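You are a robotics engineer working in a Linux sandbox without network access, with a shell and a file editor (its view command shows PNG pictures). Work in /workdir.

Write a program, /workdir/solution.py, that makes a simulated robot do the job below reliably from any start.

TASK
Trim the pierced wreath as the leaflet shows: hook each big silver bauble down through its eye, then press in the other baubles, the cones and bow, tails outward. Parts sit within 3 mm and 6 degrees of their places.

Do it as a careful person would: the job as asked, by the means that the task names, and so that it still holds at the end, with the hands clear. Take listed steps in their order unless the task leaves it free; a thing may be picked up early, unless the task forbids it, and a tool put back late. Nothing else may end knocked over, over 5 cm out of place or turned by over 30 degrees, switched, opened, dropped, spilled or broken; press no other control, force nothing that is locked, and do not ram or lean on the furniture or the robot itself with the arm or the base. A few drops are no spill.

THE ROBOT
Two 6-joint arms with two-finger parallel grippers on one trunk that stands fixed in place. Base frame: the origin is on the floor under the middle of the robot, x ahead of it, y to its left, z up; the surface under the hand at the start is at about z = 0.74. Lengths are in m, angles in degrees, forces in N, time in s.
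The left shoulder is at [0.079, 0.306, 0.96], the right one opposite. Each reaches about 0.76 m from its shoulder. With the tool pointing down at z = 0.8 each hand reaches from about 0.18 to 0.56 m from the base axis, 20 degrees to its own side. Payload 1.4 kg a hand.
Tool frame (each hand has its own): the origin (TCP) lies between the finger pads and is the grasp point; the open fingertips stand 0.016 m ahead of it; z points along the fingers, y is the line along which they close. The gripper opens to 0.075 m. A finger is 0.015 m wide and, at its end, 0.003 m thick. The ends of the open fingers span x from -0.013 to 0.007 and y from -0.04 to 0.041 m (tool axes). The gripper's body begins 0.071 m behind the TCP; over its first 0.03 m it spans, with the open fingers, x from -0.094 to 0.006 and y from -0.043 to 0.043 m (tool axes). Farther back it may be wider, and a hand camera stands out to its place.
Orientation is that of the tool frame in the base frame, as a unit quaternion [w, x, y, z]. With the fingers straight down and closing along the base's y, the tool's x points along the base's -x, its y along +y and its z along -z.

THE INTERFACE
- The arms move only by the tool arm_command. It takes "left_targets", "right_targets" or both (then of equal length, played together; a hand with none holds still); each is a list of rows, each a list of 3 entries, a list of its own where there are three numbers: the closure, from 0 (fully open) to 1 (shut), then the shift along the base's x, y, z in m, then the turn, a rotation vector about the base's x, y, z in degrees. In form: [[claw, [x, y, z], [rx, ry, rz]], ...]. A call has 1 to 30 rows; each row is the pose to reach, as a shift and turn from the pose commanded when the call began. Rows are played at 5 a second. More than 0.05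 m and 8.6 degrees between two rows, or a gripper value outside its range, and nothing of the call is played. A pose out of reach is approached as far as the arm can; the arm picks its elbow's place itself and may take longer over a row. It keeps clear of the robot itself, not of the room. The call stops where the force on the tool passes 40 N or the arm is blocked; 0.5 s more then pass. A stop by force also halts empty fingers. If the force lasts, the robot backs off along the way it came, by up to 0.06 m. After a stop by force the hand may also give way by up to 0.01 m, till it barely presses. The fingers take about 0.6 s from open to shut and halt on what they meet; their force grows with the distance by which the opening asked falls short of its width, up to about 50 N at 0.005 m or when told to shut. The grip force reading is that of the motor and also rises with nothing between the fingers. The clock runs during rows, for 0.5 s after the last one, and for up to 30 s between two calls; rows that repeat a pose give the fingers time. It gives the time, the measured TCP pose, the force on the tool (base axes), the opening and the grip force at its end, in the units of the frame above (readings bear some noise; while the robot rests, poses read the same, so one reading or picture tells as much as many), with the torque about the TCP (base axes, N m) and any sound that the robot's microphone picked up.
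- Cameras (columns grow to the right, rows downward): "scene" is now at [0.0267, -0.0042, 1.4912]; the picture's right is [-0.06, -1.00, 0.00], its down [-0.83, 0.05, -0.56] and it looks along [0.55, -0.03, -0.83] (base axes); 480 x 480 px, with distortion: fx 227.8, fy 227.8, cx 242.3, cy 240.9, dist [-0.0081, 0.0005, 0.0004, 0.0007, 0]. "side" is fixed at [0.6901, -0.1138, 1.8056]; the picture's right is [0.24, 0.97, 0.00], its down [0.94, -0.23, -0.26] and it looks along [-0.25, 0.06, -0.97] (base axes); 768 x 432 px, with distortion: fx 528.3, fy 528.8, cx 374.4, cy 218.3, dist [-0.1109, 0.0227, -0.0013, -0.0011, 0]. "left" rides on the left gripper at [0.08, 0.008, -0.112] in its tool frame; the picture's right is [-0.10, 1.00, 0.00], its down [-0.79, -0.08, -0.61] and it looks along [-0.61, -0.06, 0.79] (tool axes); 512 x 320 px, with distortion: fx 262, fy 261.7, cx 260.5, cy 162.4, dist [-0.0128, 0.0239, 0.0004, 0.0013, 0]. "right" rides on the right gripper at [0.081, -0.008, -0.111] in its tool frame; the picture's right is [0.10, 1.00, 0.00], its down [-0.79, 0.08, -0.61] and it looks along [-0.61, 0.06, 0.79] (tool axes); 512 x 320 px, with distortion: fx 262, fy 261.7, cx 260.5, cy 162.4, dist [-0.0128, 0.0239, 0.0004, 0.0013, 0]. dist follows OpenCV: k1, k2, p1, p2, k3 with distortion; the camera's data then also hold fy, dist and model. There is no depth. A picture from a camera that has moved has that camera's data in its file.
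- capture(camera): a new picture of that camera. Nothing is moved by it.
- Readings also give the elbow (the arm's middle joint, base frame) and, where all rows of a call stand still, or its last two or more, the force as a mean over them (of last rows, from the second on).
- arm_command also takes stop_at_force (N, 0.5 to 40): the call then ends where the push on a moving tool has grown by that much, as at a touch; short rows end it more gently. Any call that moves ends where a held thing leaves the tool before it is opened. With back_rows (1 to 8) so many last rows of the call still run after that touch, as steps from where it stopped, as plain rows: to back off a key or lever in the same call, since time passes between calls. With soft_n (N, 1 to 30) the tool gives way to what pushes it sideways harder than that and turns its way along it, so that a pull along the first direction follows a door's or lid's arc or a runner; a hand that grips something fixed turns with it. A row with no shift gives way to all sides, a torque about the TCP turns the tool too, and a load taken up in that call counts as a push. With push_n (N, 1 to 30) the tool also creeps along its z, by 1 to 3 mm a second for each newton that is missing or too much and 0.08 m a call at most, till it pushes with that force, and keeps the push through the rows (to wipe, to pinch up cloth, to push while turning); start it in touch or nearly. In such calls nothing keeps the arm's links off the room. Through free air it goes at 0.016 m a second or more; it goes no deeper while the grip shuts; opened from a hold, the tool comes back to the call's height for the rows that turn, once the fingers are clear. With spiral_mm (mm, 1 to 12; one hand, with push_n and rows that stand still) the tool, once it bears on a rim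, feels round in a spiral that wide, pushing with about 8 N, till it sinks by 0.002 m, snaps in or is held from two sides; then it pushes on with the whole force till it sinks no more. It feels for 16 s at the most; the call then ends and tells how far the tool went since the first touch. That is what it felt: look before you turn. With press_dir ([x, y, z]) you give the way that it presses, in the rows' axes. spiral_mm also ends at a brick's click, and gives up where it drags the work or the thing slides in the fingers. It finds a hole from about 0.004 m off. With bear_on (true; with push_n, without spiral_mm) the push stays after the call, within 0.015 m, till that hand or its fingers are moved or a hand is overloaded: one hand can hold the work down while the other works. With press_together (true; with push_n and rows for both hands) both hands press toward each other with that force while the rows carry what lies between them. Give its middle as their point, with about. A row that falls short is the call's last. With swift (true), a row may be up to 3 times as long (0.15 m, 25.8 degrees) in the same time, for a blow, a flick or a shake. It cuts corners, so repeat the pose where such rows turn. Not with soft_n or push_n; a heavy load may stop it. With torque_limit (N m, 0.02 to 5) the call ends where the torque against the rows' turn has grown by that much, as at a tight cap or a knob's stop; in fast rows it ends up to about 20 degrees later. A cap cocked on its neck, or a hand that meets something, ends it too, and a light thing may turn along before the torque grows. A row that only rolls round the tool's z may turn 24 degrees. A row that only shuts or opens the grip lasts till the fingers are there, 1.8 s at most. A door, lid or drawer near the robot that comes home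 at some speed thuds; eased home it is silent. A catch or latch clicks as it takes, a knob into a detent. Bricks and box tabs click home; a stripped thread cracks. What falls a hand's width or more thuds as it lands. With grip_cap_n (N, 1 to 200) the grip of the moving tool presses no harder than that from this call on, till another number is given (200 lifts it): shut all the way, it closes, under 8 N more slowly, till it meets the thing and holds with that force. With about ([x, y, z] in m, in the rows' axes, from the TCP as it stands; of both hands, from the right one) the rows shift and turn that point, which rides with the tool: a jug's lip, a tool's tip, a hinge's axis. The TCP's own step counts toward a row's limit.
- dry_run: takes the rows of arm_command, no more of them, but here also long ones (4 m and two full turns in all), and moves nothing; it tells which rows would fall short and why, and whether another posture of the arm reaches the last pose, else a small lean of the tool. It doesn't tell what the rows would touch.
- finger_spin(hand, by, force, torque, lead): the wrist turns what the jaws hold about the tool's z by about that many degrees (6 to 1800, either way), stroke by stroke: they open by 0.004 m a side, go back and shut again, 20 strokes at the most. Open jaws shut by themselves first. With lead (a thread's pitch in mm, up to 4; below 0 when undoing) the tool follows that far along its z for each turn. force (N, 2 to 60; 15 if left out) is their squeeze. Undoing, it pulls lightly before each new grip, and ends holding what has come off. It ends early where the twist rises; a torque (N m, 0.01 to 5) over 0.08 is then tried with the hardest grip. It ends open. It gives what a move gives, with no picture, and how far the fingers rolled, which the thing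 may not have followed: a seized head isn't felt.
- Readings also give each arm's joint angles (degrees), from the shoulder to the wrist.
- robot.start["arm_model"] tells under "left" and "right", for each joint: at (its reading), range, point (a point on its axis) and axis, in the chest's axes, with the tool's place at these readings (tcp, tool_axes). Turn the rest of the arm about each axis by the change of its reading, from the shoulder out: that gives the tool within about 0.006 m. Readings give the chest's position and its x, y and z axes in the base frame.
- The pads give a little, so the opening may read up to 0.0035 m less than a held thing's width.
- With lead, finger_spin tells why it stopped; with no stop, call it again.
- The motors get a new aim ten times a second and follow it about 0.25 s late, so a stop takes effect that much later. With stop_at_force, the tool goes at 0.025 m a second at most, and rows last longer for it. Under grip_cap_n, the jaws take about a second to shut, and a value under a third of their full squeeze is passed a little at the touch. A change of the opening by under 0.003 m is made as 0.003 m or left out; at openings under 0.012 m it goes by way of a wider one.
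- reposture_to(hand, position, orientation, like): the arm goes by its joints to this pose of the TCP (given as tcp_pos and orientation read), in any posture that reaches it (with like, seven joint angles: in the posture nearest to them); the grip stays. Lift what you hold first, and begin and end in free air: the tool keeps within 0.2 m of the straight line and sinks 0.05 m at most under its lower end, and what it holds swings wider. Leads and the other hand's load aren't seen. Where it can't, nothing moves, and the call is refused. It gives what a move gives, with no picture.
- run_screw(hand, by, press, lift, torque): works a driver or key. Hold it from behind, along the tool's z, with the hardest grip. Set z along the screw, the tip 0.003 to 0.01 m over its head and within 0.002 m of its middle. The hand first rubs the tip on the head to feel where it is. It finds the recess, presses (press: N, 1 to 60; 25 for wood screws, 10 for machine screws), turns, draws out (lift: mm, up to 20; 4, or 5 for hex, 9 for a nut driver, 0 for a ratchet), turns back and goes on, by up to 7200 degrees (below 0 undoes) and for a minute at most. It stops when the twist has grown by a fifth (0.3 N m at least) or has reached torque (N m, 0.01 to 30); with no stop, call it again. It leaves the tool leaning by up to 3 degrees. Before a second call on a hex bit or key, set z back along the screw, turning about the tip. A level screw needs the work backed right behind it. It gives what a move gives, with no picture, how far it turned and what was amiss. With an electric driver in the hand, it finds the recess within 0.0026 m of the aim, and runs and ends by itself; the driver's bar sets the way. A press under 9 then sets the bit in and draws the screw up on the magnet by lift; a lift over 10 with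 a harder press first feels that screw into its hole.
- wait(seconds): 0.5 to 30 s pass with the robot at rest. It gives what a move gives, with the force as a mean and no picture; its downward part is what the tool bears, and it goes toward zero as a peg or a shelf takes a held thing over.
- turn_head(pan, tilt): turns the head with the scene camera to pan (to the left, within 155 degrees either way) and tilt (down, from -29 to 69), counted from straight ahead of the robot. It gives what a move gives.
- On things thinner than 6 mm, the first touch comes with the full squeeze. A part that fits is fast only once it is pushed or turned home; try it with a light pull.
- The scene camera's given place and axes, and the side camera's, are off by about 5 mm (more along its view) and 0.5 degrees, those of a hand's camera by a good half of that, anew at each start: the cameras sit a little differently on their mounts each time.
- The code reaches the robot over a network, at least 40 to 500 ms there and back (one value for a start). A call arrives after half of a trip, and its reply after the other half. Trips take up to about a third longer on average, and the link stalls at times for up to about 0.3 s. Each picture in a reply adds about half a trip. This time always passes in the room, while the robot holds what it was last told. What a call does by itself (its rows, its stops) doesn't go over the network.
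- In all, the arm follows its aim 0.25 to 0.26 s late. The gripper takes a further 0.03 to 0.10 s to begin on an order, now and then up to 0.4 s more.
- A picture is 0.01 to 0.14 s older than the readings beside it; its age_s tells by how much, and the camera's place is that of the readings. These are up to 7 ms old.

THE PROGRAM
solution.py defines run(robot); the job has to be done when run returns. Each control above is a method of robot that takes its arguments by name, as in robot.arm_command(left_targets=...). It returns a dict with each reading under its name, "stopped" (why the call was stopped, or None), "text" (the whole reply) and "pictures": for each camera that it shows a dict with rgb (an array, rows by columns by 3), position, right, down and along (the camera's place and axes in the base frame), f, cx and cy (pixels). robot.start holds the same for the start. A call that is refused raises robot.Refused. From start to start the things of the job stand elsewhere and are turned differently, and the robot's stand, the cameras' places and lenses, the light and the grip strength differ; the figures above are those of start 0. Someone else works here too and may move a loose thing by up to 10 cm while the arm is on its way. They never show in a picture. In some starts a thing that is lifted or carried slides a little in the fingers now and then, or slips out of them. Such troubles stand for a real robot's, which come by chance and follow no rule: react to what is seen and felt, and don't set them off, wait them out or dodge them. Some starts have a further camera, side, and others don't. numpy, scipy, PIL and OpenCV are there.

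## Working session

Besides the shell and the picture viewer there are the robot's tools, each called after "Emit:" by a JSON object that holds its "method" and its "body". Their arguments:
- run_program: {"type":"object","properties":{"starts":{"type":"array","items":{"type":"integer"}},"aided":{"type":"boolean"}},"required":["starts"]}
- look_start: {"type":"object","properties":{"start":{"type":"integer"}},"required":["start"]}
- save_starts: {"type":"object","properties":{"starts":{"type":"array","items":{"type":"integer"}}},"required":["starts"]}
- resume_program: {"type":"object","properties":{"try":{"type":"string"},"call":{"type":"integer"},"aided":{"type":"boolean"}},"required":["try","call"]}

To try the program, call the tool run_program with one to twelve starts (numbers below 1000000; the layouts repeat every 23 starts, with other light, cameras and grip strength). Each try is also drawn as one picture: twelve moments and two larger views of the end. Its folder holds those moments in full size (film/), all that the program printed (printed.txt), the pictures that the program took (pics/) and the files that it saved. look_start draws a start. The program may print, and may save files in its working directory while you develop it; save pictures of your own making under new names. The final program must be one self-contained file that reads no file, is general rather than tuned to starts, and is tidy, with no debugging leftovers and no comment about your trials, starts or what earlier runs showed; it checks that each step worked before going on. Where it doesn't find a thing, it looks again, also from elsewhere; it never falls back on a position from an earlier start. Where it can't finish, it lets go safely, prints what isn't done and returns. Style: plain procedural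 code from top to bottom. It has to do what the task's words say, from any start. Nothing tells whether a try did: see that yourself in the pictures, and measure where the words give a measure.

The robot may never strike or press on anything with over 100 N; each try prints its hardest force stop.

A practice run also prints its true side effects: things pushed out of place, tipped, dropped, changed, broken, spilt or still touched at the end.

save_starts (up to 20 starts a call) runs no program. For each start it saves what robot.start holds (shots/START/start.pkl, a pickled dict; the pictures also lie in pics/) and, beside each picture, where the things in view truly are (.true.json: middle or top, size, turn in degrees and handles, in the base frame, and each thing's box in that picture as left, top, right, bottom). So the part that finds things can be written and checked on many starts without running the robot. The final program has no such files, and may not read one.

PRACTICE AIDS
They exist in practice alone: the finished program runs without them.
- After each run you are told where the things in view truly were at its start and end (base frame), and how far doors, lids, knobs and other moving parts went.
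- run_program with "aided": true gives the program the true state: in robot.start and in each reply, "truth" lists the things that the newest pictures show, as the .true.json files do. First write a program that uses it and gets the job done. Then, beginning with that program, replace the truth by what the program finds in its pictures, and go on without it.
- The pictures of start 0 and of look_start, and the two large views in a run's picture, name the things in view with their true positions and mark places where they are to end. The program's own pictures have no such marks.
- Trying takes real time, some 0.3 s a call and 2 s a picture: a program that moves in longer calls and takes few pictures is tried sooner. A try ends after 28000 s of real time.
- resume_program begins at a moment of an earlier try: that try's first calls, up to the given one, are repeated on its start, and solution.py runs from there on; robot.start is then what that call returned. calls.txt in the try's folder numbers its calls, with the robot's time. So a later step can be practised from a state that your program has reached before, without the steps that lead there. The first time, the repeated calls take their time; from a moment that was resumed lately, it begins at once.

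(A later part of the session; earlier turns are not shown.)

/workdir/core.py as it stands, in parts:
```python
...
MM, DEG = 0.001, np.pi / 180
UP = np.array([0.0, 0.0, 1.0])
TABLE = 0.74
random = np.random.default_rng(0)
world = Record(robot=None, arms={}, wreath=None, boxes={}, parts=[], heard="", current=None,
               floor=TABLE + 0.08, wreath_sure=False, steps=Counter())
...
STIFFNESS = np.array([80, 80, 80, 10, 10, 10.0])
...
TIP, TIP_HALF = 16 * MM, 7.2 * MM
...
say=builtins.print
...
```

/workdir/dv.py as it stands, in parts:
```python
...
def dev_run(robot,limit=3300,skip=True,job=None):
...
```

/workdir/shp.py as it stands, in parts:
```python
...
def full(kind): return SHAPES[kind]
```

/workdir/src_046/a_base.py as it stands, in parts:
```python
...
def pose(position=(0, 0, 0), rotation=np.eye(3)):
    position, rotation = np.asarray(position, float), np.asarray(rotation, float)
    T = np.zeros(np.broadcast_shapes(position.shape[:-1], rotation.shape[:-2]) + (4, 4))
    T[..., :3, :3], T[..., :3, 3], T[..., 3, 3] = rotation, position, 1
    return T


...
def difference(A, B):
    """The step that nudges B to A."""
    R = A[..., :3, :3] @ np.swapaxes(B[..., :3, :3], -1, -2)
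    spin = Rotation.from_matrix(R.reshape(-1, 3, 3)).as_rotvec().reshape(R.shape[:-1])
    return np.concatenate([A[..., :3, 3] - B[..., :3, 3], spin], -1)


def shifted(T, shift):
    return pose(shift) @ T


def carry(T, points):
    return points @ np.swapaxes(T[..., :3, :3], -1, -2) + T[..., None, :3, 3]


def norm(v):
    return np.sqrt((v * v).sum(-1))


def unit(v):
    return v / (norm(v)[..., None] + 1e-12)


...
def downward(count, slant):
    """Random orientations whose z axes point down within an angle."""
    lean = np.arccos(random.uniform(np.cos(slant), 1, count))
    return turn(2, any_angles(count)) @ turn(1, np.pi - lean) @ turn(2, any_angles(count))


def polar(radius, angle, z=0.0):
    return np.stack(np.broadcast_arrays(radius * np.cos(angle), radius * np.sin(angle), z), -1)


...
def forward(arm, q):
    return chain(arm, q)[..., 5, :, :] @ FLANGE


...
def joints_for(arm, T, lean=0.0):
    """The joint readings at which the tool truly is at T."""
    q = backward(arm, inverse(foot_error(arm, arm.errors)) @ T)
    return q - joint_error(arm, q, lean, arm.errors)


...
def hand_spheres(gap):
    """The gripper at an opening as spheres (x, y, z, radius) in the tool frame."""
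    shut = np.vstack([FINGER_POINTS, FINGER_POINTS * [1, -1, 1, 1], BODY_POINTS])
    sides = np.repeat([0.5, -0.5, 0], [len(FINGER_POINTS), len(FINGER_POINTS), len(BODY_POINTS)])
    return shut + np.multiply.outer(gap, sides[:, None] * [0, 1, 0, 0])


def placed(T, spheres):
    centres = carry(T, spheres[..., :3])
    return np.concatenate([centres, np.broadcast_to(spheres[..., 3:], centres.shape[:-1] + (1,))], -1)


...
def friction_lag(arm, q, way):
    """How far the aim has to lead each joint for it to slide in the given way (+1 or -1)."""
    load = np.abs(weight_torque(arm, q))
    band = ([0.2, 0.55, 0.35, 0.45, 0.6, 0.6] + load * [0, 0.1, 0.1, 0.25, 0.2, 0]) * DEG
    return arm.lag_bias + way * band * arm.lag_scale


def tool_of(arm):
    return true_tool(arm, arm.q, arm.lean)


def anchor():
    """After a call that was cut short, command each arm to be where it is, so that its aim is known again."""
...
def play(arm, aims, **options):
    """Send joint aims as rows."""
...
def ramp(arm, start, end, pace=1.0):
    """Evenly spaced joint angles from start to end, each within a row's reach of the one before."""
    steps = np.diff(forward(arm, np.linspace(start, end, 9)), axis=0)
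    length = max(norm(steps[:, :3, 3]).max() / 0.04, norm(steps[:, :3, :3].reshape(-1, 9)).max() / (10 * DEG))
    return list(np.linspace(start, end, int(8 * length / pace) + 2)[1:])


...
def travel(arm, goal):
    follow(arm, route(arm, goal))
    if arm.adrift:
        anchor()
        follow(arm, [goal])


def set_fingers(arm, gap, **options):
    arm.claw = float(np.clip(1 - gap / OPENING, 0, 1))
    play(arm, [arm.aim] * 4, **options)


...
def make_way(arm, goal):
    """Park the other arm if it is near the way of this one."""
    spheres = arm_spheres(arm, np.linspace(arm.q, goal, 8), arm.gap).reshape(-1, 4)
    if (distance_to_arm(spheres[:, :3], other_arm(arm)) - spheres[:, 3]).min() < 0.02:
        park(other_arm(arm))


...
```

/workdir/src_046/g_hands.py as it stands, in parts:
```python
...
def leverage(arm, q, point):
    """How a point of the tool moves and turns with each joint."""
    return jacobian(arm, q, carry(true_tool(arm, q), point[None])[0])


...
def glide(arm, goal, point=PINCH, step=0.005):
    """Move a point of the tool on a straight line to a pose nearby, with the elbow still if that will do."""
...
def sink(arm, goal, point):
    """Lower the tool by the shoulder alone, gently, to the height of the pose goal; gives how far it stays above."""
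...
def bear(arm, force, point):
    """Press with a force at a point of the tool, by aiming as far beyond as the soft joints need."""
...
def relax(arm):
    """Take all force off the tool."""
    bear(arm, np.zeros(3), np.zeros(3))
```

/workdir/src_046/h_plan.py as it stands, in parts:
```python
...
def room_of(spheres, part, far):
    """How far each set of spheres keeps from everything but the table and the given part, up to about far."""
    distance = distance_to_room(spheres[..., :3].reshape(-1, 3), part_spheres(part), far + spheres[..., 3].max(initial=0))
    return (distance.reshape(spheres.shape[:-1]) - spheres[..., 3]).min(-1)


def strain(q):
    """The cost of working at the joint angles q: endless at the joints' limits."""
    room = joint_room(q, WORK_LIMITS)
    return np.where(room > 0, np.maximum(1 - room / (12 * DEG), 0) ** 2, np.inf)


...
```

```bash
cd /workdir && cat dv.py; cat dev_solution.py; cat build.py; cat lg.py
```

```text
# helpers for the physical tests
import sys,time,pickle; sys.path.insert(0,'/workdir')
import core as C, rec
from core import *
np.set_printoptions(precision=2,suppress=True,linewidth=200)
KIND={'big eyed bauble':'silver','beaded wreath hook':'hook','capless red bauble':'red','capless gold bauble':'gold','stemmed pine cone':'cone','velvet bow':'bow'}
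N=dict(silver=3,hook=3,red=3,gold=3,cone=2,bow=1)
def setup():
    start_arms()
    for a in world.arms.values(): park(a)
    find_leaflet(glance_at_wreath())
    for k in range(3):
        try: V=calibrate(); break
        except Trouble as t:
            print(t)
            for a in world.arms.values(): park(a)
    S=[look()]
    for a in world.arms.values():
        s=survey(a); S+=s; park(a); find_board(a.name,S[0],s)
    world.floor=TABLE; V=S[1:]
    for k in N:
        c,m=likely_centres(SHAPES[k],V); F=[]
        for p,x in list(zip(c,m))[:N[k]+4]:
            part=new_part(k,pose(p)); W=best_views(V,p)
            if W: f=search_part(part,W,p); part.pose=f.pose; F.append((share_met(f)+x*.5,part))
        got=[]
        for x,p in sorted(F,key=lambda r:-r[0]):
            if len(got)<N[k] and all(norm(p.pose[:3,3]-o.pose[:3,3])>.02 for o in got): got.append(p); print(k,p.pose[:3,3]*1e3,'%.2f'%x)
        world.parts+=got
    take_readings(world.robot.wait(seconds=.5))
    rec.checkpoint(C,'ck.pkl',S); print('calls',world.robot.n)
def resume(robot,d,name='ck.pkl'):
    x=rec.restore(C,f'/workdir/runs/{d}/{name}')
    for a in world.arms.values(): a.adrift=getattr(a,"adrift",False); a.lean=getattr(a,'lean',np.zeros(6)); a.leads=getattr(a,'leads',np.zeros((3,6))); a.lag_bias=a.lag_bias*~UNLOADED
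    for p in world.parts:
        for k,x in vars(new_part(p.kind,p.pose)).items(): vars(p).setdefault(k,x)
    take_readings(robot.start); return x
def tr(kind,p):
    T=[t for t in world.robot.truth or [] if KIND.get(t['name'])==kind]
    if not T: return None
    t=min(T,key=lambda t:norm(np.array(t['centre'])-p)); return t['centre'],round(t['yaw'],1),t['tilt']
def inspect(part,arms,n=3):
    part.views=[]
    for k in range(n): look_closely(part,arms)
    f=search_part(part,part.views,part.pose[:3,3]); part.pose=f.pose
    print('seen',part.kind,part.pose[:3,3]*1e3,'z',part.pose[:3,2],'x',part.pose[:3,0],f.met,f.expected,tr(part.kind,part.pose[:3,3]))
def nearest(kind,p): return min((x for x in world.parts if x.kind==kind),key=lambda x:norm(x.pose[:2,3]-p[:2]))
def show(arm,t=''):
    print(t,'tool',tool_of(arm)[:3,3]*1e3,'F',arm.force,'lag',(arm.aim-arm.q)/DEG,'gap %.1f'%(arm.gap*1e3),arm.grip_force,world.heard.replace('None','').split()); world.heard=''
def compare():
    """lists the parts against the truth of the newest scene picture"""
    T=world.robot.capture(camera='scene').get('truth') or []
    world.truth0=T; out=[]
    for t in T:
        k=KIND.get(t['name'])
        if k:
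            d=[norm(p.pose[:3,3]-t['centre']) for p in world.parts if p.kind==k]
            if not d or min(d)>.022: out.append(('MISSED',k,t['centre']))
    say('parts',len(world.parts),'seen',len(T)-1,out)
def surroundings():
    lean=turn(1,LEAFLET_LEAN-np.pi/2)@pose([LEAFLET_SIZE[0],0,0]); foot=world.boxes['leaflet'][0]@inverse(lean@pose([0,0,-.06]))
    for name,(low,high) in SURROUNDINGS.items(): world.boxes[name]=(pose(foot[:3,3]+np.add(low,high)/2),np.subtract(high,low)/2)
def auto_resume(robot):
    """finds the checkpoint that belongs to the moment resumed; False at a fresh start"""
    import os,glob,re
    world.robot=rec.Rec(robot); t=robot.start['clock']
    if t<5: return False
    s=int(re.search(r'start(\d+)',os.getcwd()).group(1)); best=[]
    for f in glob.glob(f'/workdir/runs/*_start{s}/ck*.pkl'):
        d=os.path.dirname(f); m=re.search(r'ck_(\d+)',f)
        if not os.path.exists(d+'/calls.txt'): continue
        L=open(d+'/calls.txt').read().splitlines(); n=int(m.group(1)) if m else len(L)
        if n<=len(L): best.append((abs(float(L[n-1].split()[1])-t),f))
    dt,f=min(best); say('resumed',f,dt); resume(robot,f.split('/')[-2],f.split('/')[-1])
    if f.endswith('/ck.pkl'): world.boxes.update(pickle.load(open('/workdir/v/boards.pkl','rb'))[s%23])
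    if 'wall' not in world.boxes: surroundings()
    return True
def one_thread():
    import ctypes,glob,os
    for f in glob.glob(os.path.dirname(np.__file__)+'.libs/*openblas*'):
        L=ctypes.CDLL(f)
        for n in ('scipy_openblas_set_num_threads64_','openblas_set_num_threads64_','openblas_set_num_threads'):
            if hasattr(L,n): getattr(L,n)(1)
    cv2.setNumThreads(1)
one_thread()

def verdict(T):
    """truth list -> per place: offset in mm (radial, tangential, up), tilt, yaw"""
    W=[t for t in T if t['name']=='pierced wreath'][0]; keep=world.wreath
    world.wreath=pose([*W['centre'][:2],WREATH_TOP])@turn(2,W['yaw']*DEG); out=[]; bad=[]
    for place,(kind,ang) in enumerate(PLACES):
        c={'silver':carry(turn(1,114*DEG),np.array([[0,0,9.3]]))[0],'hook':[0,0,-15.7],'red':[0,0,-5.3],'gold':[0,0,-5.3],'cone':[0,0,-5],'bow':[7.4,0,-10.3]}[kind]
        e=carry(goals(place)[0],np.array([c])*MM)[0]; L=[t for t in T if KIND.get(t['name'])==kind]
        if not L: bad.append((place,kind,'unseen')); continue
        t=min(L,key=lambda t:norm(t['centre']-e)); o=(t['centre']-e)@(world.wreath@turn(2,ang*DEG))[:3,:3]*1e3
        yaw=(t['yaw']-heading(goals(place)[0][:3,0])/DEG+180)%360-180
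        out.append((place,kind,np.round(o).tolist(),t['tilt'],round(yaw)))
        if norm(o)>2.9 or abs(t['tilt']-114*(kind=='silver'))>4 or kind in('silver','bow') and abs((yaw-90+180)%360-180)>4: bad.append(out[-1])
    world.wreath=keep; return out,bad
def skip_set_up(robot):
    import os,glob,re
    s=int(re.search(r'start(\d+)',os.getcwd()).group(1))
    F=sorted(glob.glob(f'/workdir/runs/037_start{s}/ck_*.pkl'),key=lambda f:int(re.search(r'ck_(\d+)',f).group(1)))[:1]+glob.glob(f'/workdir/runs/031_start{s}/ck.pkl')+glob.glob(f'/workdir/runs/030_start{s}/ck.pkl')
    if not F: return False
    f=F[0]; rec.restore(C,f); world.robot.n=0
    if f.endswith('/ck.pkl'): world.boxes.update(pickle.load(open('/workdir/v/boards.pkl','rb'))[s%23])
    if 'wall' not in world.boxes: surroundings()
    for a in world.arms.values(): a.q=None; a.claw=0.0; a.adrift=False; a.way=np.zeros(6); a.lean=np.zeros(6); a.leads=np.zeros((3,6)); a.lag_bias=a.lag_bias*~UNLOADED
    for p in world.parts:
        for k,x in vars(new_part(p.kind,p.pose)).items(): vars(p).setdefault(k,x)
    take_readings(robot.start); world.floor=TABLE+.06
    for a in world.arms.values(): park(a)
    world.floor=TABLE; return True
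def dev_run(robot,limit=3300,skip=True,job=None):
    import traceback
    try:
        fresh=not auto_resume(robot); world.robot.limit=limit; world.robot.clock=robot.start['clock']
        if fresh and not (skip and skip_set_up(robot)): set_up(); dev_checkpoint()
        (job or do_job)()
    except Trouble as t: say('TROUBLE',t)
    except rec.TimeUp: say('TIME UP')
    except Exception: say(traceback.format_exc()[-1200:]); C.print(traceback.format_exc())
    finish()
    T=world.robot.capture(camera='scene').get('truth')
    say('t %.0f'%world.robot.clock,'unfilled',[p for p in range(15) if not part_at(p)],'steps',[world.steps[p] for p in range(15)])
    if T:
        out,bad=verdict(T); C.print('VERDICT',out); say('bad',[b for b in bad if part_at(b[0])])
import sys
sys.path.insert(0, '/workdir')
import dv
def run(robot):
    dv.dev_run(robot, limit=3200)
import glob,sys
def source(): return ''.join(open(f).read() for f in sorted(glob.glob('/workdir/src/[a-z]_*.py')))
DEV='''

np.set_printoptions(precision=2,suppress=True,linewidth=200)
KIND={'big eyed bauble':'silver','beaded wreath hook':'hook','capless red bauble':'red','capless gold bauble':'gold','stemmed pine cone':'cone','velvet bow':'bow'}
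import builtins,os
say=builtins.print
if '/runs/' in os.getcwd() or os.environ.get('QUIET') or not os.getcwd().startswith('/workdir'):
    def print(*a,**k):
        with open('log.txt' if not os.environ.get('QUIET') else '/dev/null','a') as f: builtins.print(*a,**k,file=f)
def dev_truth(part):
    T=[t for t in getattr(world.robot,'truth',None) or [] if KIND.get(t['name'])==part.kind]
    if not T: return ''
    t=min(T,key=lambda t:norm(np.array(t['centre'])-part.pose[:3,3])); return 'TRUE',t['centre'],round(t['yaw'],1),t['tilt']
def dev_checkpoint():
    import rec,sys
    take_readings(world.robot.wait(seconds=.5)); rec.checkpoint(sys.modules[__name__],'ck_%d.pkl'%world.robot.n,None,0)
def dev_show(arm,t=''):
    print('  ',t,'t=%.0f n=%d'%(world.robot.clock,world.robot.n),'tool',tool_of(arm)[:3,3]*1e3,'F',arm.force,'gap %.1f'%(arm.gap*1e3),world.heard.replace('None','').split())
def dev_mark(name,part,T,extra=None):
    import rec,sys
    if world.robot is None: return
    rec.checkpoint(sys.modules[__name__],'d_%04d_%s_%s.pkl'%(world.robot.n,name,part.kind),(part,T,extra,getattr(world.robot,'truth',None)),part)
    ims=[]
    for v in part.views:
        u=project(v,T[None,:3,3])[0]; r=.055/norm(T[:3,3]-v.pose[:3,3])*v.focal[0]; k=130/r; M=np.array([[k,0,130-k*u[0]],[0,k,130-k*u[1]]])
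        c=cv2.warpAffine((255*np.clip((v.rgb-12)/255,0,1)**.8*(.7+.3*v.free[...,None])).astype(np.uint8),M,(260,260),flags=cv2.INTER_CUBIC)
        p,n,_=outline(part.shape,v,T)
        for x in project(v,carry(T,p))@M[:,:2].T+M[:,2]: cv2.circle(c,tuple(np.round(x*16).astype(int)),8,(0,255,0),-1,cv2.LINE_AA,4)
        ims.append(c)
    cv2.imwrite('m_%04d_%s_%s.png'%(world.robot.n,name,part.kind),np.hstack(ims)[:,:,::-1])
'''
if __name__=='__main__':
    open('/workdir/core.py','w').write(source()+DEV)
    if 'final' in sys.argv: open('/workdir/solution.py','w').write(''.join(l for l in source().splitlines(True) if not l.rstrip().endswith('#D')))
import sys,re
d=sys.argv[1]; lo=int(sys.argv[2]) if len(sys.argv)>2 else 0; hi=int(sys.argv[3]) if len(sys.argv)>3 else 1e9; mode=sys.argv[4] if len(sys.argv)>4 else ''
n=0; out=[]; pend={}
def flush():
    for k,(a,b,n0) in pend.items(): out.append(f'   ~{k} {a}>{b} n{n0}')
    pend.clear()
for l in open(f'/workdir/runs/{d}/log.txt'):
    m=re.search(r'STEP place \d+ n (\d+)',l)
    if m: n=int(m.group(1))
    if not lo<=n<=hi: continue
    if 'c' not in mode and l.startswith('  candidate'): continue
    if 'r' not in mode and l.startswith('  register'): continue
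    m=re.search(r"MOVED \['(\w+)', '(\w+)'\] (\[.*?\]) (\S+) (\S+) -> (\[.*?\]) (\S+) (\S+) n (\d+)",l)
    if m:
        f=lambda c,y,t:'%d,%d,%d/%d/%s'%(*[round(x*1e3) for x in eval(c)],float(y),t)
        k=m.group(2) if m.group(2)!='bauble' else m.group(1); a,b=f(*m.group(3,4,5)),f(*m.group(6,7,8))
        if 's' in mode and k!='wreath': continue
        hit=[q for q,v in pend.items() if v[1]==a and q.rstrip('+')==k]
        if hit and 'm' not in mode: pend[hit[0]]=(pend[hit[0]][0],b,m.group(9))
        else:
            if 'm' in mode: flush()
            while k in pend: k+='+'
            pend[k]=(a,b,m.group(9))
        continue
    if 's' in mode and l.startswith(' ') and not re.search('plan|wreath again|stroke|inspect| eye',l): continue
    flush()
    l=re.sub(r' +',' ',l.rstrip()).replace('[ ','[').replace(' ]',']').replace("'",'')
    l=re.sub(r'\(TRUE, (\[.*?\]), (\S+), (\d+)\)',lambda m:'T%d,%d,%d/%d/%s'%(*[round(x*1e3) for x in eval(m.group(1))],float(m.group(2)),m.group(3)),l)
    l=re.sub(r'(-?\d+\.\d\d)(?=[ \]])',lambda m:'%.1f'%float(m.group(1)) if abs(float(m.group(0)))>=1 or 'examine' not in l else m.group(0),l)
    l=re.sub(r' t=\d+','',l); l=re.sub(r'rounds \d+ edges \d+ legs ','',l); l=re.sub(r'\.0?(?=[ \]])','',l); l=re.sub(r' tool \[.*?\]','',l)
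    if 'f' not in mode: l=re.sub(r' F \[.*?\]','',l)
    l=l.replace(', ',',').replace(' []','').replace('STEP place','S')[:200]
    if 's' in mode and l.startswith(' plan'): l=re.sub(r',[\d.]+\)',')',l)
    if out and out[-1].rstrip('*')==l: out[-1]+='*'
    else: out.append(l)
flush(); print('\n'.join(out))
```

```bash
cd /workdir && sed -n 1,250p src/a_base.py; cat rec.py
```

```text
"""Trim the pierced wreath as the leaflet shows.

The arms are first calibrated against the wreath's own hole pattern. Every part is then found
by fitting its shape to the edges in the hand cameras' pictures, carried to its place (set down
and taken anew on the way where one grip cannot do it), pressed home and checked.
Lengths are in metres, angles in radians and poses are 4x4 matrices in the base frame.
"""
import itertools
from collections import Counter
from functools import cache, partial
from types import SimpleNamespace as Record

import cv2
import numpy as np
from scipy.spatial import ConvexHull
from scipy.spatial.transform import Rotation

MM, DEG = 0.001, np.pi / 180
UP = np.array([0.0, 0.0, 1.0])
TABLE = 0.74
random = np.random.default_rng(0)
world = Record(robot=None, arms={}, wreath=None, boxes={}, parts=[], heard="", current=None,
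               floor=TABLE + 0.08, wreath_sure=False, steps=Counter())


class Trouble(Exception):
    """A step did not work out and has to be planned anew."""


class WreathLost(Trouble):
    """The wreath has to be found anew."""


# ---------------------------------------------------------------- poses

def pose(position=(0, 0, 0), rotation=np.eye(3)):
    position, rotation = np.asarray(position, float), np.asarray(rotation, float)
    T = np.zeros(np.broadcast_shapes(position.shape[:-1], rotation.shape[:-2]) + (4, 4))
    T[..., :3, :3], T[..., :3, 3], T[..., 3, 3] = rotation, position, 1
    return T


def turn(axis, angle):
    """A turn about the x, y or z axis (0, 1, 2)."""
    i, j = (axis + 1) % 3, (axis + 2) % 3
    T = np.zeros(np.shape(angle) + (4, 4)) + np.eye(4)
    T[..., i, i] = T[..., j, j] = np.cos(angle)
    T[..., j, i], T[..., i, j] = np.sin(angle), -np.sin(angle)
    return T


def rotation(vector):
    vector = np.array(vector, float)
    return Rotation.from_rotvec(vector.reshape(-1, 3)).as_matrix().reshape(vector.shape + (3,))


def inverse(T):
    R = np.swapaxes(T[..., :3, :3], -1, -2)
    return pose(-(R @ T[..., :3, 3:])[..., 0], R)


def nudged(T, step):
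    """T shifted by step[:3] and turned about its own origin by step[3:], in the outer axes."""
    step = np.asarray(step, float)
    return pose(T[..., :3, 3] + step[..., :3], rotation(step[..., 3:]) @ T[..., :3, :3])


def difference(A, B):
    """The step that nudges B to A."""
    R = A[..., :3, :3] @ np.swapaxes(B[..., :3, :3], -1, -2)
    spin = Rotation.from_matrix(R.reshape(-1, 3, 3)).as_rotvec().reshape(R.shape[:-1])
    return np.concatenate([A[..., :3, 3] - B[..., :3, 3], spin], -1)


def shifted(T, shift):
    return pose(shift) @ T


def carry(T, points):
    return points @ np.swapaxes(T[..., :3, :3], -1, -2) + T[..., None, :3, 3]


def norm(v):
    return np.sqrt((v * v).sum(-1))


def unit(v):
    return v / (norm(v)[..., None] + 1e-12)


def heading(v):
    return np.arctan2(v[..., 1], v[..., 0])


def any_angles(count):
    return random.uniform(-np.pi, np.pi, count)


def downward(count, slant):
    """Random orientations whose z axes point down within an angle."""
    lean = np.arccos(random.uniform(np.cos(slant), 1, count))
    return turn(2, any_angles(count)) @ turn(1, np.pi - lean) @ turn(2, any_angles(count))


def polar(radius, angle, z=0.0):
    return np.stack(np.broadcast_arrays(radius * np.cos(angle), radius * np.sin(angle), z), -1)


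# ---------------------------------------------------------------- the arms' geometry

LINKS = pose([[0, 0, 0], [0.02, 0, 0], [0, 0, 0.264], [0.245, 0, 0.06], [0, 0, -0.074], [0, 0, 0]])
AXES = (2, 1, 1, 1, 0, 2)
ZEROS = np.array([0, 0, -90, -90, 0, 0]) * DEG
FLANGE = turn(1, np.pi) @ pose([0.044, 0, 0.1663])
LIMITS = np.array([[-130, -80, 29, -87, -87, -117], [130, 115, 172, 87, 87, 117]]) * DEG
MASSES = np.array([0, 1.47, 0.98, 0.47, 0.4, 0.75])
MASS_CENTRES = np.array([[0, 0, 0], [0, 0, 0.13], [0.125, 0, 0.05], [0, 0, -0.055], [0, 0, 0], [-0.02, 0, -0.07]])
STIFFNESS = np.array([80, 80, 80, 10, 10, 10.0])
MOUNTS = {"left": pose([0.0801, 0.0077, -0.111], rotation(np.array([-28.5, -31.47, 91.7]) * DEG)),
          "right": pose([0.0801, -0.0077, -0.1114], rotation(np.array([-30.6, -27.75, 81.1]) * DEG))}
OPENING = 0.075
BACKLASH, UNLOADED = 0.14 * DEG, np.array([1, 0, 0, 0, 1, 1], bool)

# What the readings miss: joint zeros, sag under load, backlash, the arm's foot, the camera's mount.
ERROR_MEAN = np.r_[np.zeros(6), np.full(3, 0.3 * DEG), -0.2 * DEG, np.full(5, -0.07 * DEG), np.zeros(4), -0.7 * DEG,
                   np.zeros(7)]
ERROR_SPREAD = np.r_[np.array([1, 1, 1, 3, 3, 3]) * DEG, np.full(3, 0.2 * DEG), np.full(6, 0.07 * DEG),
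                     np.array([6, 5, 4]) * MM, np.array([0.4, 0.5, 0.01]) * DEG, np.full(3, 2 * MM),
                     np.full(3, 0.3 * DEG)]


def chain(arm, q):
    """The frames of the six links."""
    T, frames = pose(arm.shoulder), []
    for j in range(6):
        T = T @ LINKS[j] @ turn(AXES[j], q[..., j] + ZEROS[j])
        frames.append(T)
    return np.stack(frames, -3)


def forward(arm, q):
    return chain(arm, q)[..., 5, :, :] @ FLANGE


def backward(arm, T):
    """The joint angles of a tool pose, NaN where it is out of reach."""
    T = T @ inverse(FLANGE)
    wrist = T[..., :3, 3] - arm.shoulder
    swing = heading(wrist)
    M = turn(2, -swing) @ T
    pitch = np.arctan2(M[..., 0, 2], M[..., 2, 2])
    out = norm(wrist[..., :2]) - 0.02 + 0.074 * np.sin(pitch)
    up = wrist[..., 2] + 0.074 * np.cos(pitch)
    upper, fore = 0.264, np.hypot(0.245, 0.06)
    cosine = (out ** 2 + up ** 2 - upper ** 2 - fore ** 2) / (2 * upper * fore)
    bend = np.arccos(np.where(np.abs(cosine) < 1, cosine, np.nan))
    shoulder = np.arctan2(out, up) - np.arctan2(fore * np.sin(bend), upper + fore * cosine)
    elbow = bend + np.arctan2(0.06, 0.245)
    return np.stack([swing, shoulder, elbow, pitch + np.pi - shoulder - elbow,
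                     np.arcsin(np.clip(-M[..., 1, 2], -1, 1)), np.arctan2(M[..., 1, 0], M[..., 1, 1])], -1)


def joint_axes(frames):
    return np.stack([frames[..., j, :3, AXES[j]] for j in range(6)], -2)


def jacobian(arm, q, point):
    frames = chain(arm, q)
    axes = joint_axes(frames)
    columns = np.concatenate([np.cross(axes, point[..., None, :] - frames[..., :3, 3]), axes], -1)
    return np.swapaxes(columns, -1, -2)


def weight_torque(arm, q):
    frames = chain(arm, q)
    centres = carry(frames, MASS_CENTRES[:, None])[..., 0, :]
    moment = np.cumsum((MASSES[:, None] * centres)[..., ::-1, :], -2)[..., ::-1, :]
    moment = moment - np.cumsum(MASSES[::-1])[::-1, None] * frames[..., :3, 3]
    return (np.cross(moment, -9.81 * UP) * joint_axes(frames)).sum(-1)


def joint_error(arm, q, lean, errors):
    sag = np.zeros(np.broadcast_shapes(q.shape, errors.shape[:-1] + (6,)))
    sag[..., 1:4] = errors[..., 6:9] * weight_torque(arm, q)[..., 1:4] / [6, 5, 1]
    return errors[..., :6] + sag + errors[..., 9:15] * lean


def foot_error(arm, errors):
    step = errors[..., 15:21] + errors[..., 3:4] * [0.22, 0, 0, 0, 0, 0]
    return nudged(pose(arm.shoulder), step) @ pose(-arm.shoulder)


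def true_tool(arm, q, lean=0.0, errors=None):
    """Where the tool truly is at the joint readings q; lean is the side on which the backlash lies."""
    errors = arm.errors if errors is None else errors
    return foot_error(arm, errors) @ forward(arm, q + joint_error(arm, q, lean, errors))


def mount(arm, errors=None):
    return nudged(MOUNTS[arm.name], (arm.errors if errors is None else errors)[..., 21:])


def joints_for(arm, T, lean=0.0):
    """The joint readings at which the tool truly is at T."""
    q = backward(arm, inverse(foot_error(arm, arm.errors)) @ T)
    return q - joint_error(arm, q, lean, arm.errors)


def joint_room(q, limits=LIMITS):
    """The least distance to a joint's limit; negative where q cannot be reached."""
    return np.nan_to_num(np.minimum(q - limits[0], limits[1] - q).min(-1), nan=-1.0)


# ---------------------------------------------------------------- keeping clear of things

FINGER_Z = np.array([-60, -51, -48, -42, -31, -20, -10, -2, 4, 9, 13, 16]) * MM
FINGER_FRONT = np.array([-96, -96, -80, -65, -50, -40, -30, -22.5, -17, -12.5, -9.5, -7]) * MM
FINGER_THICKNESS = np.array([23, 23, 21, 19, 14.5, 10.5, 7, 5.3, 4.3, 3.6, 3, 2.6]) * MM
FINGER_BACK = 7.5 * MM
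FINGER_POINTS = np.array([[x, y, z, max(0, -z) / 15]
                          for z, front, thickness in zip(FINGER_Z, FINGER_FRONT, FINGER_THICKNESS)
                          for x in np.linspace(front, FINGER_BACK, 4 if z > 0 else 6) for y in (0, thickness)])
BODY_POINTS = np.array([[x, y, -70, 15] for x in np.linspace(-87, -3, 6) for y in np.linspace(-33, 33, 5)]
                       + [[-44, 0, z, 36] for z in (-110, -140, -170)] + [[x, 0, -125, 12] for x in (5, 25, 45, 65)]
                       + [[86, y, -120, 20] for y in (-8, 8)]) * MM
LINK_POINTS = [(2, [0, 0, 0], 0.055), (2, [0.07, 0, 0.055], 0.05), (2, [0.16, 0, 0.06], 0.045),
               (3, [0, 0, 0], 0.05), (3, [0.035, 0, -0.074], 0.04), (3, [0.065, 0, -0.074], 0.04)]
TRUNK = (pose([0.05, 0, 0.835]), np.array([0.127, 0.44, 0.03]))
BODY = [TRUNK, (pose([-0.03, 0, 1.2]), np.array([0.09, 0.09, 0.4])),
        *((pose([0.06, side, 0.94]), np.array([0.055, 0.055, 0.09])) for side in (0.3, -0.3))]
WREATH_TOP = 0.7692


def hand_spheres(gap):
    """The gripper at an opening as spheres (x, y, z, radius) in the tool frame."""
    shut = np.vstack([FINGER_POINTS, FINGER_POINTS * [1, -1, 1, 1], BODY_POINTS])
    sides = np.repeat([0.5, -0.5, 0], [len(FINGER_POINTS), len(FINGER_POINTS), len(BODY_POINTS)])
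    return shut + np.multiply.outer(gap, sides[:, None] * [0, 1, 0, 0])


def placed(T, spheres):
    centres = carry(T, spheres[..., :3])
    return np.concatenate([centres, np.broadcast_to(spheres[..., 3:], centres.shape[:-1] + (1,))], -1)


def link_spheres(arm, q):
    frames = chain(arm, q)
    return np.concatenate([placed(frames[..., j, :, :], np.array([[*centre, radius]])) for j, centre, radius in LINK_POINTS], -2)


# development wrapper: records every call and reply
import pickle,time,cv2,copy,numpy as np
class TimeUp(Exception): pass
class Rec:
    def __init__(s,robot): s.robot=robot; s.start=robot.start; s.Refused=robot.Refused; s.log=[]; s.truth=robot.start.get('truth'); s.n=0; s.last=robot.start; s.clock=0; s.known=[]; s.limit=1e9
    def __getattr__(s,name):
        f=getattr(s.robot,name)
        def g(**kw):
            s.n+=1; r=f(**kw)
            if r.get('truth'): s.truth=r['truth']; s.watch()
            if s.clock>s.limit: s.limit=1e9; raise TimeUp()
            s.last=r; s.clock=r.get('clock',s.clock)
            return r
        return g
    def watch(s):
        T=s.truth; d=lambda a,b:np.linalg.norm(np.subtract(a['centre'],b['centre']))+1e3*(a['name']!=b['name'])
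        K=list(s.known); new=[]
        for t in T:
            k=min(K,key=lambda k:d(k,t),default=None)
            if k is not None and d(k,t)<.0016 and abs(k['tilt']-t['tilt'])<3: K.remove(k)
            else: new.append(t)
        for t in new:
            k=min(K,key=lambda k:d(k,t),default=None); total={'pierced wreath':1,'velvet bow':1,'stemmed pine cone':2}.get(t['name'],3)
            if k is not None and d(k,t)<10 and (d(k,t)<.02 or sum(x['name']==t['name'] for x in s.known)>=total):
                K.remove(k); s.known.remove(k)
                with open('log.txt','a') as f: print('      MOVED',t['name'].split()[-2:],k['centre'],k['yaw'],k['tilt'],'->',t['centre'],t['yaw'],t['tilt'],'n',s.n,file=f)
            s.known.append(t)
def packview(v):
    d={k:x for k,x in vars(v).items() if k not in('rgb','free','arm') and isinstance(x,(np.ndarray,float,int,str))}
    d['gains']=v.arm.gains if v.arm else np.ones(3,np.float32); d['rgb']=cv2.imencode('.png',np.clip(v.rgb/d['gains']-11.5,0,255).astype(np.uint8))[1]; d['free']=cv2.imencode('.png',v.free.astype(np.uint8))[1]; d['arm']=v.arm.name if v.arm else None
    return d
def unpackview(d,C):
    v=C.Record(**d); v.cues={}; v.slack=d.get('slack',1); v.rgb=(cv2.imdecode(d['rgb'],1).astype(np.float32)+12)*d.get('gains',np.float32(1)); v.free=cv2.imdecode(d['free'],0).astype(np.float32); v.arm=C.world.arms.get(d['arm']); return v
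def checkpoint(C,name,extra=None,only=None):
    """pickles the world; views are packed, shapes go by name"""
    class P(pickle.Pickler):
        def persistent_id(s,o):
            if isinstance(o,C.Record) and hasattr(o,'rgb'): return ('view',pickle.dumps(packview(o)))
            if isinstance(o,C.Record) and hasattr(o,'solids'): return ('shape',o.kind)
            if o is C.world.robot: return ('robot',0)
    keep=[(p,p.views) for p in C.world.parts if p is not only and p is not getattr(C.world,'current',None)]
    for p,v in keep: p.views=[]
    w=dict(vars(C.world))
    if only is not None: w.pop('surveyed',None)
    with open(name,'wb') as f: P(f).dump((w,C.world.robot.n,extra))
    for p,v in keep: p.views=v
def restore(C,name):
    views=[]
    class U(pickle.Unpickler):
        def persistent_load(s,k):
            if k[0]=='shape': return C.SHAPES[k[1]]
            if k[0]=='robot': return C.world.robot
            d=pickle.loads(k[1]); v=unpackview(d,C); views.append((v,d['arm'])); return v
    w,n,extra=U(open(name,'rb')).load()
    vars(C.world).update(w)
    for v,a in views: v.arm=C.world.arms.get(a)
    if C.world.robot is not None: C.world.robot.n=n
    return extra
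```

```bash
cd /workdir && for r in 046_start23 046_start26 046_start28; do echo == $r; grep -B7 -A1 "blocked" runs/$r/log.txt | grep -v MOVED | grep -E "press|blocked|bears" | head -16 | cut -c1-260; done
```

```text
== 046_start23
   bears 2.0 [ 0.4   0.51 -8.95 -0.54  0.66  0.34] t=2665 n=1047 tool [537.98  90.96 803.04] F [-6.  -3.   2.6] gap 40.5 []
   bears 4.0 [ 0.68  0.25 -0.1  -0.58  0.63  0.04] t=2670 n=1049 tool [537.76  91.18 794.19] F [-0.7 -0.1  6.5] gap 40.5 []
   press 8 t=2672 n=1050 tool [537.29  90.34 792.19] F [-2.1 -1.6 10.5] gap 40.5 []
the right arm stopped: stopped in row 8 (right hand): the arm was blocked; the commanded pose is now the measured one
   press 8 t=2739 n=1080 tool [540.54 100.01 822.33] F [-2.4  1.8  9.9] gap 15.6 []
   press 14 t=2742 n=1081 tool [539.52 100.06 820.5 ] F [ 0.7 -0.2 16.6] gap 15.6 []
   press 20 t=2744 n=1082 tool [537.82 100.82 817.39] F [-2.   1.2 21.8] gap 15.6 []
   press 26 t=2746 n=1083 tool [535.97 101.39 811.12] F [ 3.3 -2.3 28. ] gap 15.6 []
the left arm stopped: stopped in row 4 (left hand): the arm was blocked (hand on something outside); the commanded pose is now the measured one
   press 8 t=2819 n=1120 tool [539.91  99.26 796.9 ] F [ 2.7 -0.9 10.7] gap 40.5 []
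   press 14 t=2821 n=1121 tool [538.93  99.55 795.11] F [-0.4  0.8 16.3] gap 40.5 []
   press 20 t=2823 n=1122 tool [536.77 100.39 791.84] F [ 0.2 -1.1 22.3] gap 40.5 []
   press 26 t=2826 n=1123 tool [535.23 100.97 786.98] F [ 3.6 -1.6 28.2] gap 40.5 []
the left arm stopped: stopped in row 4 (left hand): the arm was blocked; the commanded pose is now the measured one
   press 8 t=2894 n=1154 tool [539.1   98.77 822.32] F [ 0.   0.9 10.6] gap 15.3 []
   press 14 t=2896 n=1155 tool [538.13  98.92 820.16] F [ 1.1  0.1 16.2] gap 15.3 []
== 046_start26
   bears 4.0 [  3.88   1.57 -14.59   0.42  -1.44  -0.45] t=2457 n=1261 tool [485.68 107.98 810.06] F [0.5 0.3 4.9] gap 7.0 []
   bears 7.0 [ 3.9   1.83 -6.51  0.6  -1.6  -0.44] t=2462 n=1263 tool [485.8  107.88 802.05] F [-0.2  0.   8.7] gap 7.0 []
   press 8 t=2463 n=1264 tool [485.35 107.73 801.38] F [-1.2 -0.5  8.4] gap 7.0 []
the right arm stopped: stopped in row 8 (right hand): the arm was blocked; the commanded pose is now the measured one
   bears 2.0 [ 1.35  0.99  0.48  0.18 -0.29 -0.04] t=3084 n=1574 tool [623.74  24.79 795.71] F [1.4 1.3 4.1] gap 40.5 []
the right arm stopped: stopped in row 9 (right hand): the arm was blocked; the commanded pose is now the measured one
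== 046_start28
   press 8 t=1924 n=1013 tool [550.71  -8.53 794.05] F [-0.6 -0.7  9. ] gap 40.3 []
the right arm stopped: stopped in row 8 (right hand): the arm was blocked; the commanded pose is now the measured one
   press 8 t=2046 n=1073 tool [551.83  -2.41 822.43] F [ 2.1 -1.2  9.7] gap 16.6 []
   press 14 t=2048 n=1074 tool [549.76  -1.78 820.62] F [ 2.8 -1.  17.8] gap 16.6 []
the left arm stopped: stopped in row 7 (left hand): the arm was blocked (hand on something outside); the commanded pose is now the measured one
   press 8 t=2091 n=1099 tool [549.72  -4.53 794.03] F [ 1.5 -1.5 10. ] gap 40.6 []
   press 14 t=2093 n=1100 tool [547.1   -4.35 791.94] F [ 2.2 -1.1 16.9] gap 40.6 []
the left arm stopped: stopped in row 7 (left hand): the arm was blocked; the commanded pose is now the measured one
   press 8 t=2143 n=1131 tool [551.3   -4.5  822.73] F [ 4.1 -3.7 11.2] gap 15.4 []
   press 14 t=2145 n=1132 tool [549.47  -3.89 820.74] F [ 3.4 -1.8 17.7] gap 15.4 []
the left arm stopped: stopped in row 7 (left hand): the arm was blocked (hand on something outside); the commanded pose is now the measured one
   press 8 t=2185 n=1157 tool [551.65  -4.5  822.9 ] F [-1.1  1.5  9.7] gap 15.4 []
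   press 14 t=2187 n=1158 tool [549.77  -3.61 820.5 ] F [-5.4  3.5 15.9] gap 15.4 []
the left arm stopped: stopped in row 7 (left hand): the arm was blocked (hand on something outside); the commanded pose is now the measured one
   press 8 t=2232 n=1183 tool [552.29  -2.01 794.41] F [ 1.  -0.2 11.5] gap 40.6 []
   press 14 t=2234 n=1184 tool [550.27  -1.23 791.98] F [ 3.8 -3.3 17.5] gap 40.6 []
```

```bash
cd /workdir && cat > x_press.py <<'EOF'
import sys; sys.path.insert(0,'/workdir')
import dv; from dv import *
def job():
    arm=world.arms['left']; c=world.wreath[:3,3]
    set_fingers(arm,0)
    T=downward(20000,50*DEG); tip=np.array([0,0,TIP])
    spot=world.wreath@pose(polar(.115,0.)); 
    P=np.c_[random.uniform([.5,-.2],[.68,.1],(20000,2)),np.full(20000,TABLE)]
    r=norm((P-arm.shoulder)[:,:2])
    T[:,:3,3]=P-T[:,:3,:3]@tip
    q=joints_for(arm,T); h=joints_for(arm,shifted(T,.04*UP))
    ok=np.flatnonzero((abs(r-.63)<.01)&np.isfinite(strain(q)+strain(h))&(abs(q[:,4])<.2))
    sp=placed(T[ok],hand_spheres(0)); ok=ok[(room_of(sp,None,.02)>.015)&((sp[...,2]-sp[...,3]).min(1)>TABLE-.005)]
    i=ok[np.argmin(T[ok,2,2])]; say(len(ok),P[i],np.arccos(-T[i,2,2])/DEG)
    def aim_for(f):
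        give=leverage(arm,arm.q,tip)[:3].T@(-f*UP)/STIFFNESS
        return arm.q+give+friction_lag(arm,arm.q,np.clip(give/DEG,-1,1))
    def sh(t): say(t,'lag %.0f mm %.0f deg'%(norm(d:=difference(forward(arm,arm.aim),forward(arm,arm.q))[:3])*1e3,norm(difference(forward(arm,arm.aim),forward(arm,arm.q))[3:])/DEG),'F',arm.force,'tip',carry(tool_of(arm),tip[None])[0]*1e3,'t %.1f'%world.robot.clock)
    def down():
        travel(arm,h[i]); glide(arm,shifted(T[i],.004*UP)); sink(arm,T[i],tip); bear(arm,-3*UP,tip); sh('touch')
    make_way(arm,h[i]); down()
    for name,forces,pace,hold,back in (('slow',(6,8,10,12,14,16),.3,4,0),('nohold',(8,14,20,26),1.1,0,0),('pulse',(14,20,26,32),1.1,1,1)):
        for f in forces:
            try:
                a0=arm.aim; aims=ramp(arm,a0,aim_for(f),pace); n=len(aims); d=difference(forward(arm,aims[-1]),forward(arm,arm.q))
                aims=aims+aims[-1:]*hold+(ramp(arm,aims[-1],a0,pace) if back else [])
                play(arm,aims); sh('%s %d rows %d'%(name,f,n))
            except Trouble as t:
                say(name,f,'rows',n,'lag %.0f mm %.0f deg'%(norm(d[:3])*1e3,norm(d[3:])/DEG),str(t)[20:90]); sh('after'); bear(arm,-3*UP,tip)
        try: relax(arm)
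        except Trouble as t: say('relax',t)
        glide(arm,shifted(T[i],.02*UP)); down()
    try:
        bear(arm,-10*UP,tip); sh('bear 10'); d=difference(forward(arm,arm.aim),forward(arm,arm.q))[:3]
        play(arm,[arm.aim]*15,push_n=20,press_dir=unit(d).tolist()); sh('push'); say(world.robot.last['text'][:600])
    except Trouble as t: say(t)
    anchor(); glide(arm,shifted(T[i],.03*UP))
def run(robot): dv.dev_run(robot,limit=620,job=job)
EOF
cp x_press.py solution.py
```

```text
(no output)
```

Emit:
{"method": "run_program", "body": {"starts": [0], "aided": true}}

```text
start 0: the program ran to its end; ended at 10 s after 6 calls; force stops 0; side effects: none; picture: runs/047_start0/film.png
truly, at the start (base frame, m): pierced wreath middle [0.517, -0.013, 0.756], turned -90.0 degrees; big eyed bauble middle [0.408, 0.32, 0.786], turned -151.0 degrees; big eyed bauble middle [0.483, 0.318, 0.786], turned -151.0 degrees; big eyed bauble middle [0.558, 0.316, 0.786], turned -151.0 degrees; beaded wreath hook middle [0.449, 0.187, 0.744], turned 105.0 degrees; capless red bauble middle [0.376, -0.241, 0.782], turned -93.0 degrees; capless gold bauble middle [0.372, -0.312, 0.782], turned -93.0 degrees; beaded wreath hook middle [0.655, 0.193, 0.744], turned -2.0 degrees; capless red bauble middle [0.438, -0.244, 0.782], turned -93.0 degrees; capless gold bauble middle [0.477, -0.416, 0.758], turned -30.0 degrees; beaded wreath hook middle [0.314, 0.227, 0.744], turned 78.0 degrees; capless red bauble middle [0.5, -0.247, 0.782], turned -93.0 degrees; capless gold bauble middle [0.587, -0.402, 0.758], turned 52.0 degrees; stemmed pine cone middle [0.375, -0.427, 0.753], turned -61.0 degrees; stemmed pine cone middle [0.663, -0.216, 0.753],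 turned -175.0 degrees; velvet bow middle [0.603, -0.289, 0.77], turned -93.0 degrees
truly, at the end (base frame, m): pierced wreath middle [0.517, -0.013, 0.756], turned -90.0 degrees; big eyed bauble middle [0.408, 0.32, 0.786], turned -151.0 degrees; big eyed bauble middle [0.483, 0.318, 0.786], turned -151.0 degrees; big eyed bauble middle [0.558, 0.316, 0.786], turned -151.0 degrees; beaded wreath hook middle [0.449, 0.187, 0.744], turned 105.0 degrees; capless red bauble middle [0.376, -0.241, 0.782], turned -93.0 degrees; capless gold bauble middle [0.372, -0.312, 0.782], turned -93.0 degrees; beaded wreath hook middle [0.655, 0.193, 0.744], turned -2.0 degrees; capless red bauble middle [0.438, -0.244, 0.782], turned -93.0 degrees; capless gold bauble middle [0.477, -0.416, 0.758], turned -30.0 degrees; beaded wreath hook middle [0.314, 0.227, 0.744], turned 78.0 degrees; capless red bauble middle [0.5, -0.247, 0.782], turned -93.0 degrees; capless gold bauble middle [0.587, -0.402, 0.758], turned 52.0 degrees; stemmed pine cone middle [0.375, -0.427, 0.753], turned -61.0 degrees; stemmed pine cone middle [0.663, -0.216, 0.753], turned -175.0 degrees; velvet bow middle [0.603, -0.289, 0.77], turned -93.0 degrees
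Traceback (most recent call last):
  File "/workdir/dv.py", line 119, in dev_run
    (job or do_job)()
    ~~~~~~~~~~~~~~~^^
  File "solution.py", line 14, in job
    i=ok[np.argmin(T[ok,2,2])]; say(len(ok),P[i],np.arccos(-T[i,2,2])/DEG)
         ~~~~~~~~~^^^^^^^^^^^
ValueError: attempt to get argmin of an empty sequence

t 10 unfilled [0, 1, 2, 3, 4, 5, 6, 7, 8, 9, 10, 11, 12, 13, 14] steps [0, 0, 0, 0, 0, 0, 0, 0, 0, 0, 0, 0, 0, 0, 0]
bad []
```

```bash
cd /workdir && python3 - <<'EOF'
s=open('x_press.py').read()
a=s.index("    spot=world"); b=s.index("    i=ok[")
s=s[:a]+'''    P=c+polar(.10,random.uniform(-1,1,20000))+.002*UP
    r=norm((P-arm.shoulder)[:,:2])
    T[:,:3,3]=P-T[:,:3,:3]@tip
    q=joints_for(arm,T); h=joints_for(arm,shifted(T,.04*UP))
    ok=np.flatnonzero((abs(r-.62)<.01)&np.isfinite(strain(q)+strain(h))&(abs(q[:,4])<.2))
'''+s[b:]
open('x_press.py','w').write(s)
EOF
cp x_press.py solution.py
```

```text
(no output)
```

Emit:
{"method": "run_program", "body": {"starts": [0], "aided": true}}

```text
start 0: the program ran to its end; ended at 150 s after 83 calls; force stops 0; side effects: none; picture: runs/048_start0/film.png
truly, at the start (base frame, m): pierced wreath middle [0.517, -0.013, 0.756], turned -90.0 degrees; big eyed bauble middle [0.408, 0.32, 0.786], turned -151.0 degrees; big eyed bauble middle [0.483, 0.318, 0.786], turned -151.0 degrees; big eyed bauble middle [0.558, 0.316, 0.786], turned -151.0 degrees; beaded wreath hook middle [0.449, 0.187, 0.744], turned 105.0 degrees; capless red bauble middle [0.376, -0.241, 0.782], turned -93.0 degrees; capless gold bauble middle [0.372, -0.312, 0.782], turned -93.0 degrees; beaded wreath hook middle [0.655, 0.193, 0.744], turned -2.0 degrees; capless red bauble middle [0.438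, -0.244, 0.782], turned -93.0 degrees; capless gold bauble middle [0.477, -0.416, 0.758], turned -30.0 degrees; beaded wreath hook middle [0.314, 0.227, 0.744], turned 78.0 degrees; capless red bauble middle [0.5, -0.247, 0.782], turned -93.0 degrees; capless gold bauble middle [0.587, -0.402, 0.758], turned 52.0 degrees; stemmed pine cone middle [0.375, -0.427, 0.753], turned -61.0 degrees; stemmed pine cone middle [0.663, -0.216, 0.753], turned -175.0 degrees; velvet bow middle [0.603, -0.289, 0.77], turned -93.0 degrees
truly, at the end (base frame, m): pierced wreath middle [0.517, -0.012, 0.756], turned -90.0 degrees; big eyed bauble middle [0.408, 0.32, 0.786], turned -151.0 degrees; big eyed bauble middle [0.483, 0.318, 0.786], turned -151.0 degrees; big eyed bauble middle [0.558, 0.316, 0.786], turned -151.0 degrees; beaded wreath hook middle [0.449, 0.187, 0.744], turned 105.0 degrees; capless red bauble middle [0.376, -0.241, 0.782], turned -93.0 degrees; capless gold bauble middle [0.372, -0.312, 0.782], turned -93.0 degrees; beaded wreath hook middle [0.655, 0.193, 0.744], turned -2.0 degrees; capless red bauble middle [0.438, -0.244, 0.782], turned -93.0 degrees; capless gold bauble middle [0.477, -0.416, 0.758], turned -30.0 degrees; beaded wreath hook middle [0.314, 0.227, 0.744], turned 78.0 degrees; capless red bauble middle [0.5, -0.247, 0.782], turned -93.0 degrees; capless gold bauble middle [0.587, -0.402, 0.758], turned 52.0 degrees; stemmed pine cone middle [0.375, -0.427, 0.753], turned -61.0 degrees; stemmed pine cone middle [0.663, -0.216, 0.753], turned -175.0 degrees; velvet bow middle [0.603, -0.289, 0.77], turned -93.0 degrees
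touch lag 42 mm 6 deg F [-0.2 -0.2  3.9] tip [610.39  22.31 767.19] t 21.3
slow 6 rows 3 lag 67 mm 10 deg F [-8.5  6.   8.9] tip [608.52  22.81 764.5 ] t 23.4
slow 8 rows 2 lag 84 mm 12 deg F [-7.8  5.3  9.6] tip [607.27  22.87 763.33] t 25.2
slow 10 rows 2 lag 100 mm 15 deg F [ 5.2 -3.8 14. ] tip [606.72  22.76 761.94] t 27.1
slow 12 rows 2 lag 116 mm 17 deg : stopped in row 6 (left hand): the arm was blocked (hand on something
after lag 1 mm 0 deg F [-0.9 -0.2  1.9] tip [609.23  23.09 768.19] t 32.2
slow 14 rows 8 lag 133 mm 20 deg : stopped in row 12 (left hand): the arm was blocked (hand on somethin
after lag 2 mm 0 deg F [-0.4 -1.   1.7] tip [607.45  21.53 768.63] t 40.6
slow 16 rows 10 lag 147 mm 23 deg : stopped in row 14 (left hand): the arm was blocked (hand on somethin
after lag 1 mm 0 deg F [ 0.9 -1.1  2. ] tip [607.24  21.5  763.42] t 49.5
touch lag 40 mm 5 deg F [-8.2  5.   5.1] tip [605.97  24.79 767.42] t 66.1
nohold 8 rows 2 lag 81 mm 12 deg F [ 1.7 -1.8  9.8] tip [603.76  24.66 763.79] t 67.2
nohold 14 rows 2 lag 130 mm 20 deg : stopped in row 2 (left hand): the arm was blocked (hand on something
after lag 1 mm 0 deg F [0.2 0.4 1.5] tip [605.66  24.58 765.29] t 71.5
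nohold 20 rows 4 lag 176 mm 27 deg : stopped in row 4 (left hand): the arm was blocked (hand on something
after lag 2 mm 0 deg F [-1.1  1.5  2.4] tip [605.11  25.4  763.13] t 78.5
nohold 26 rows 5 lag 219 mm 35 deg : stopped in row 5 (left hand): the arm was blocked (hand on something
after lag 2 mm 0 deg F [-0.7 -1.   1.7] tip [603.93  25.77 763.42] t 85.5
touch lag 39 mm 5 deg F [-2.6  1.5  4.6] tip [605.77  26.37 767.61] t 99.9
pulse 14 rows 3 lag 35 mm 5 deg F [ 4.3 -3.2  4.7] tip [605.09  26.65 763.63] t 102.0
pulse 20 rows 4 lag 33 mm 5 deg F [-9.7  6.3  3. ] tip [603.17  27.07 761.89] t 104.4
pulse 26 rows 5 lag 31 mm 5 deg F [-8.2  5.4  4.7] tip [601.7   27.28 759.69] t 107.2
pulse 32 rows 6 lag 253 mm 40 deg : stopped in row 7 (left hand): the arm was blocked (hand on something
after lag 2 mm 0 deg F [ 0.3 -0.3  2. ] tip [602.43  25.51 764.91] t 112.1
touch lag 40 mm 6 deg F [-2.8  1.9  4.4] tip [607.79  25.99 767.65] t 126.5
bear 10 lag 94 mm 14 deg F [ 6.6 -4.5 13.4] tip [604.63  25.55 762.15] t 128.9
the left arm stopped: stopped in row 15 (left hand): the arm was blocked (hand on something outside); the commanded pose is now the measured one
t 150 unfilled [0, 1, 2, 3, 4, 5, 6, 7, 8, 9, 10, 11, 12, 13, 14] steps [0, 0, 0, 0, 0, 0, 0, 0, 0, 0, 0, 0, 0, 0, 0]
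bad []
```

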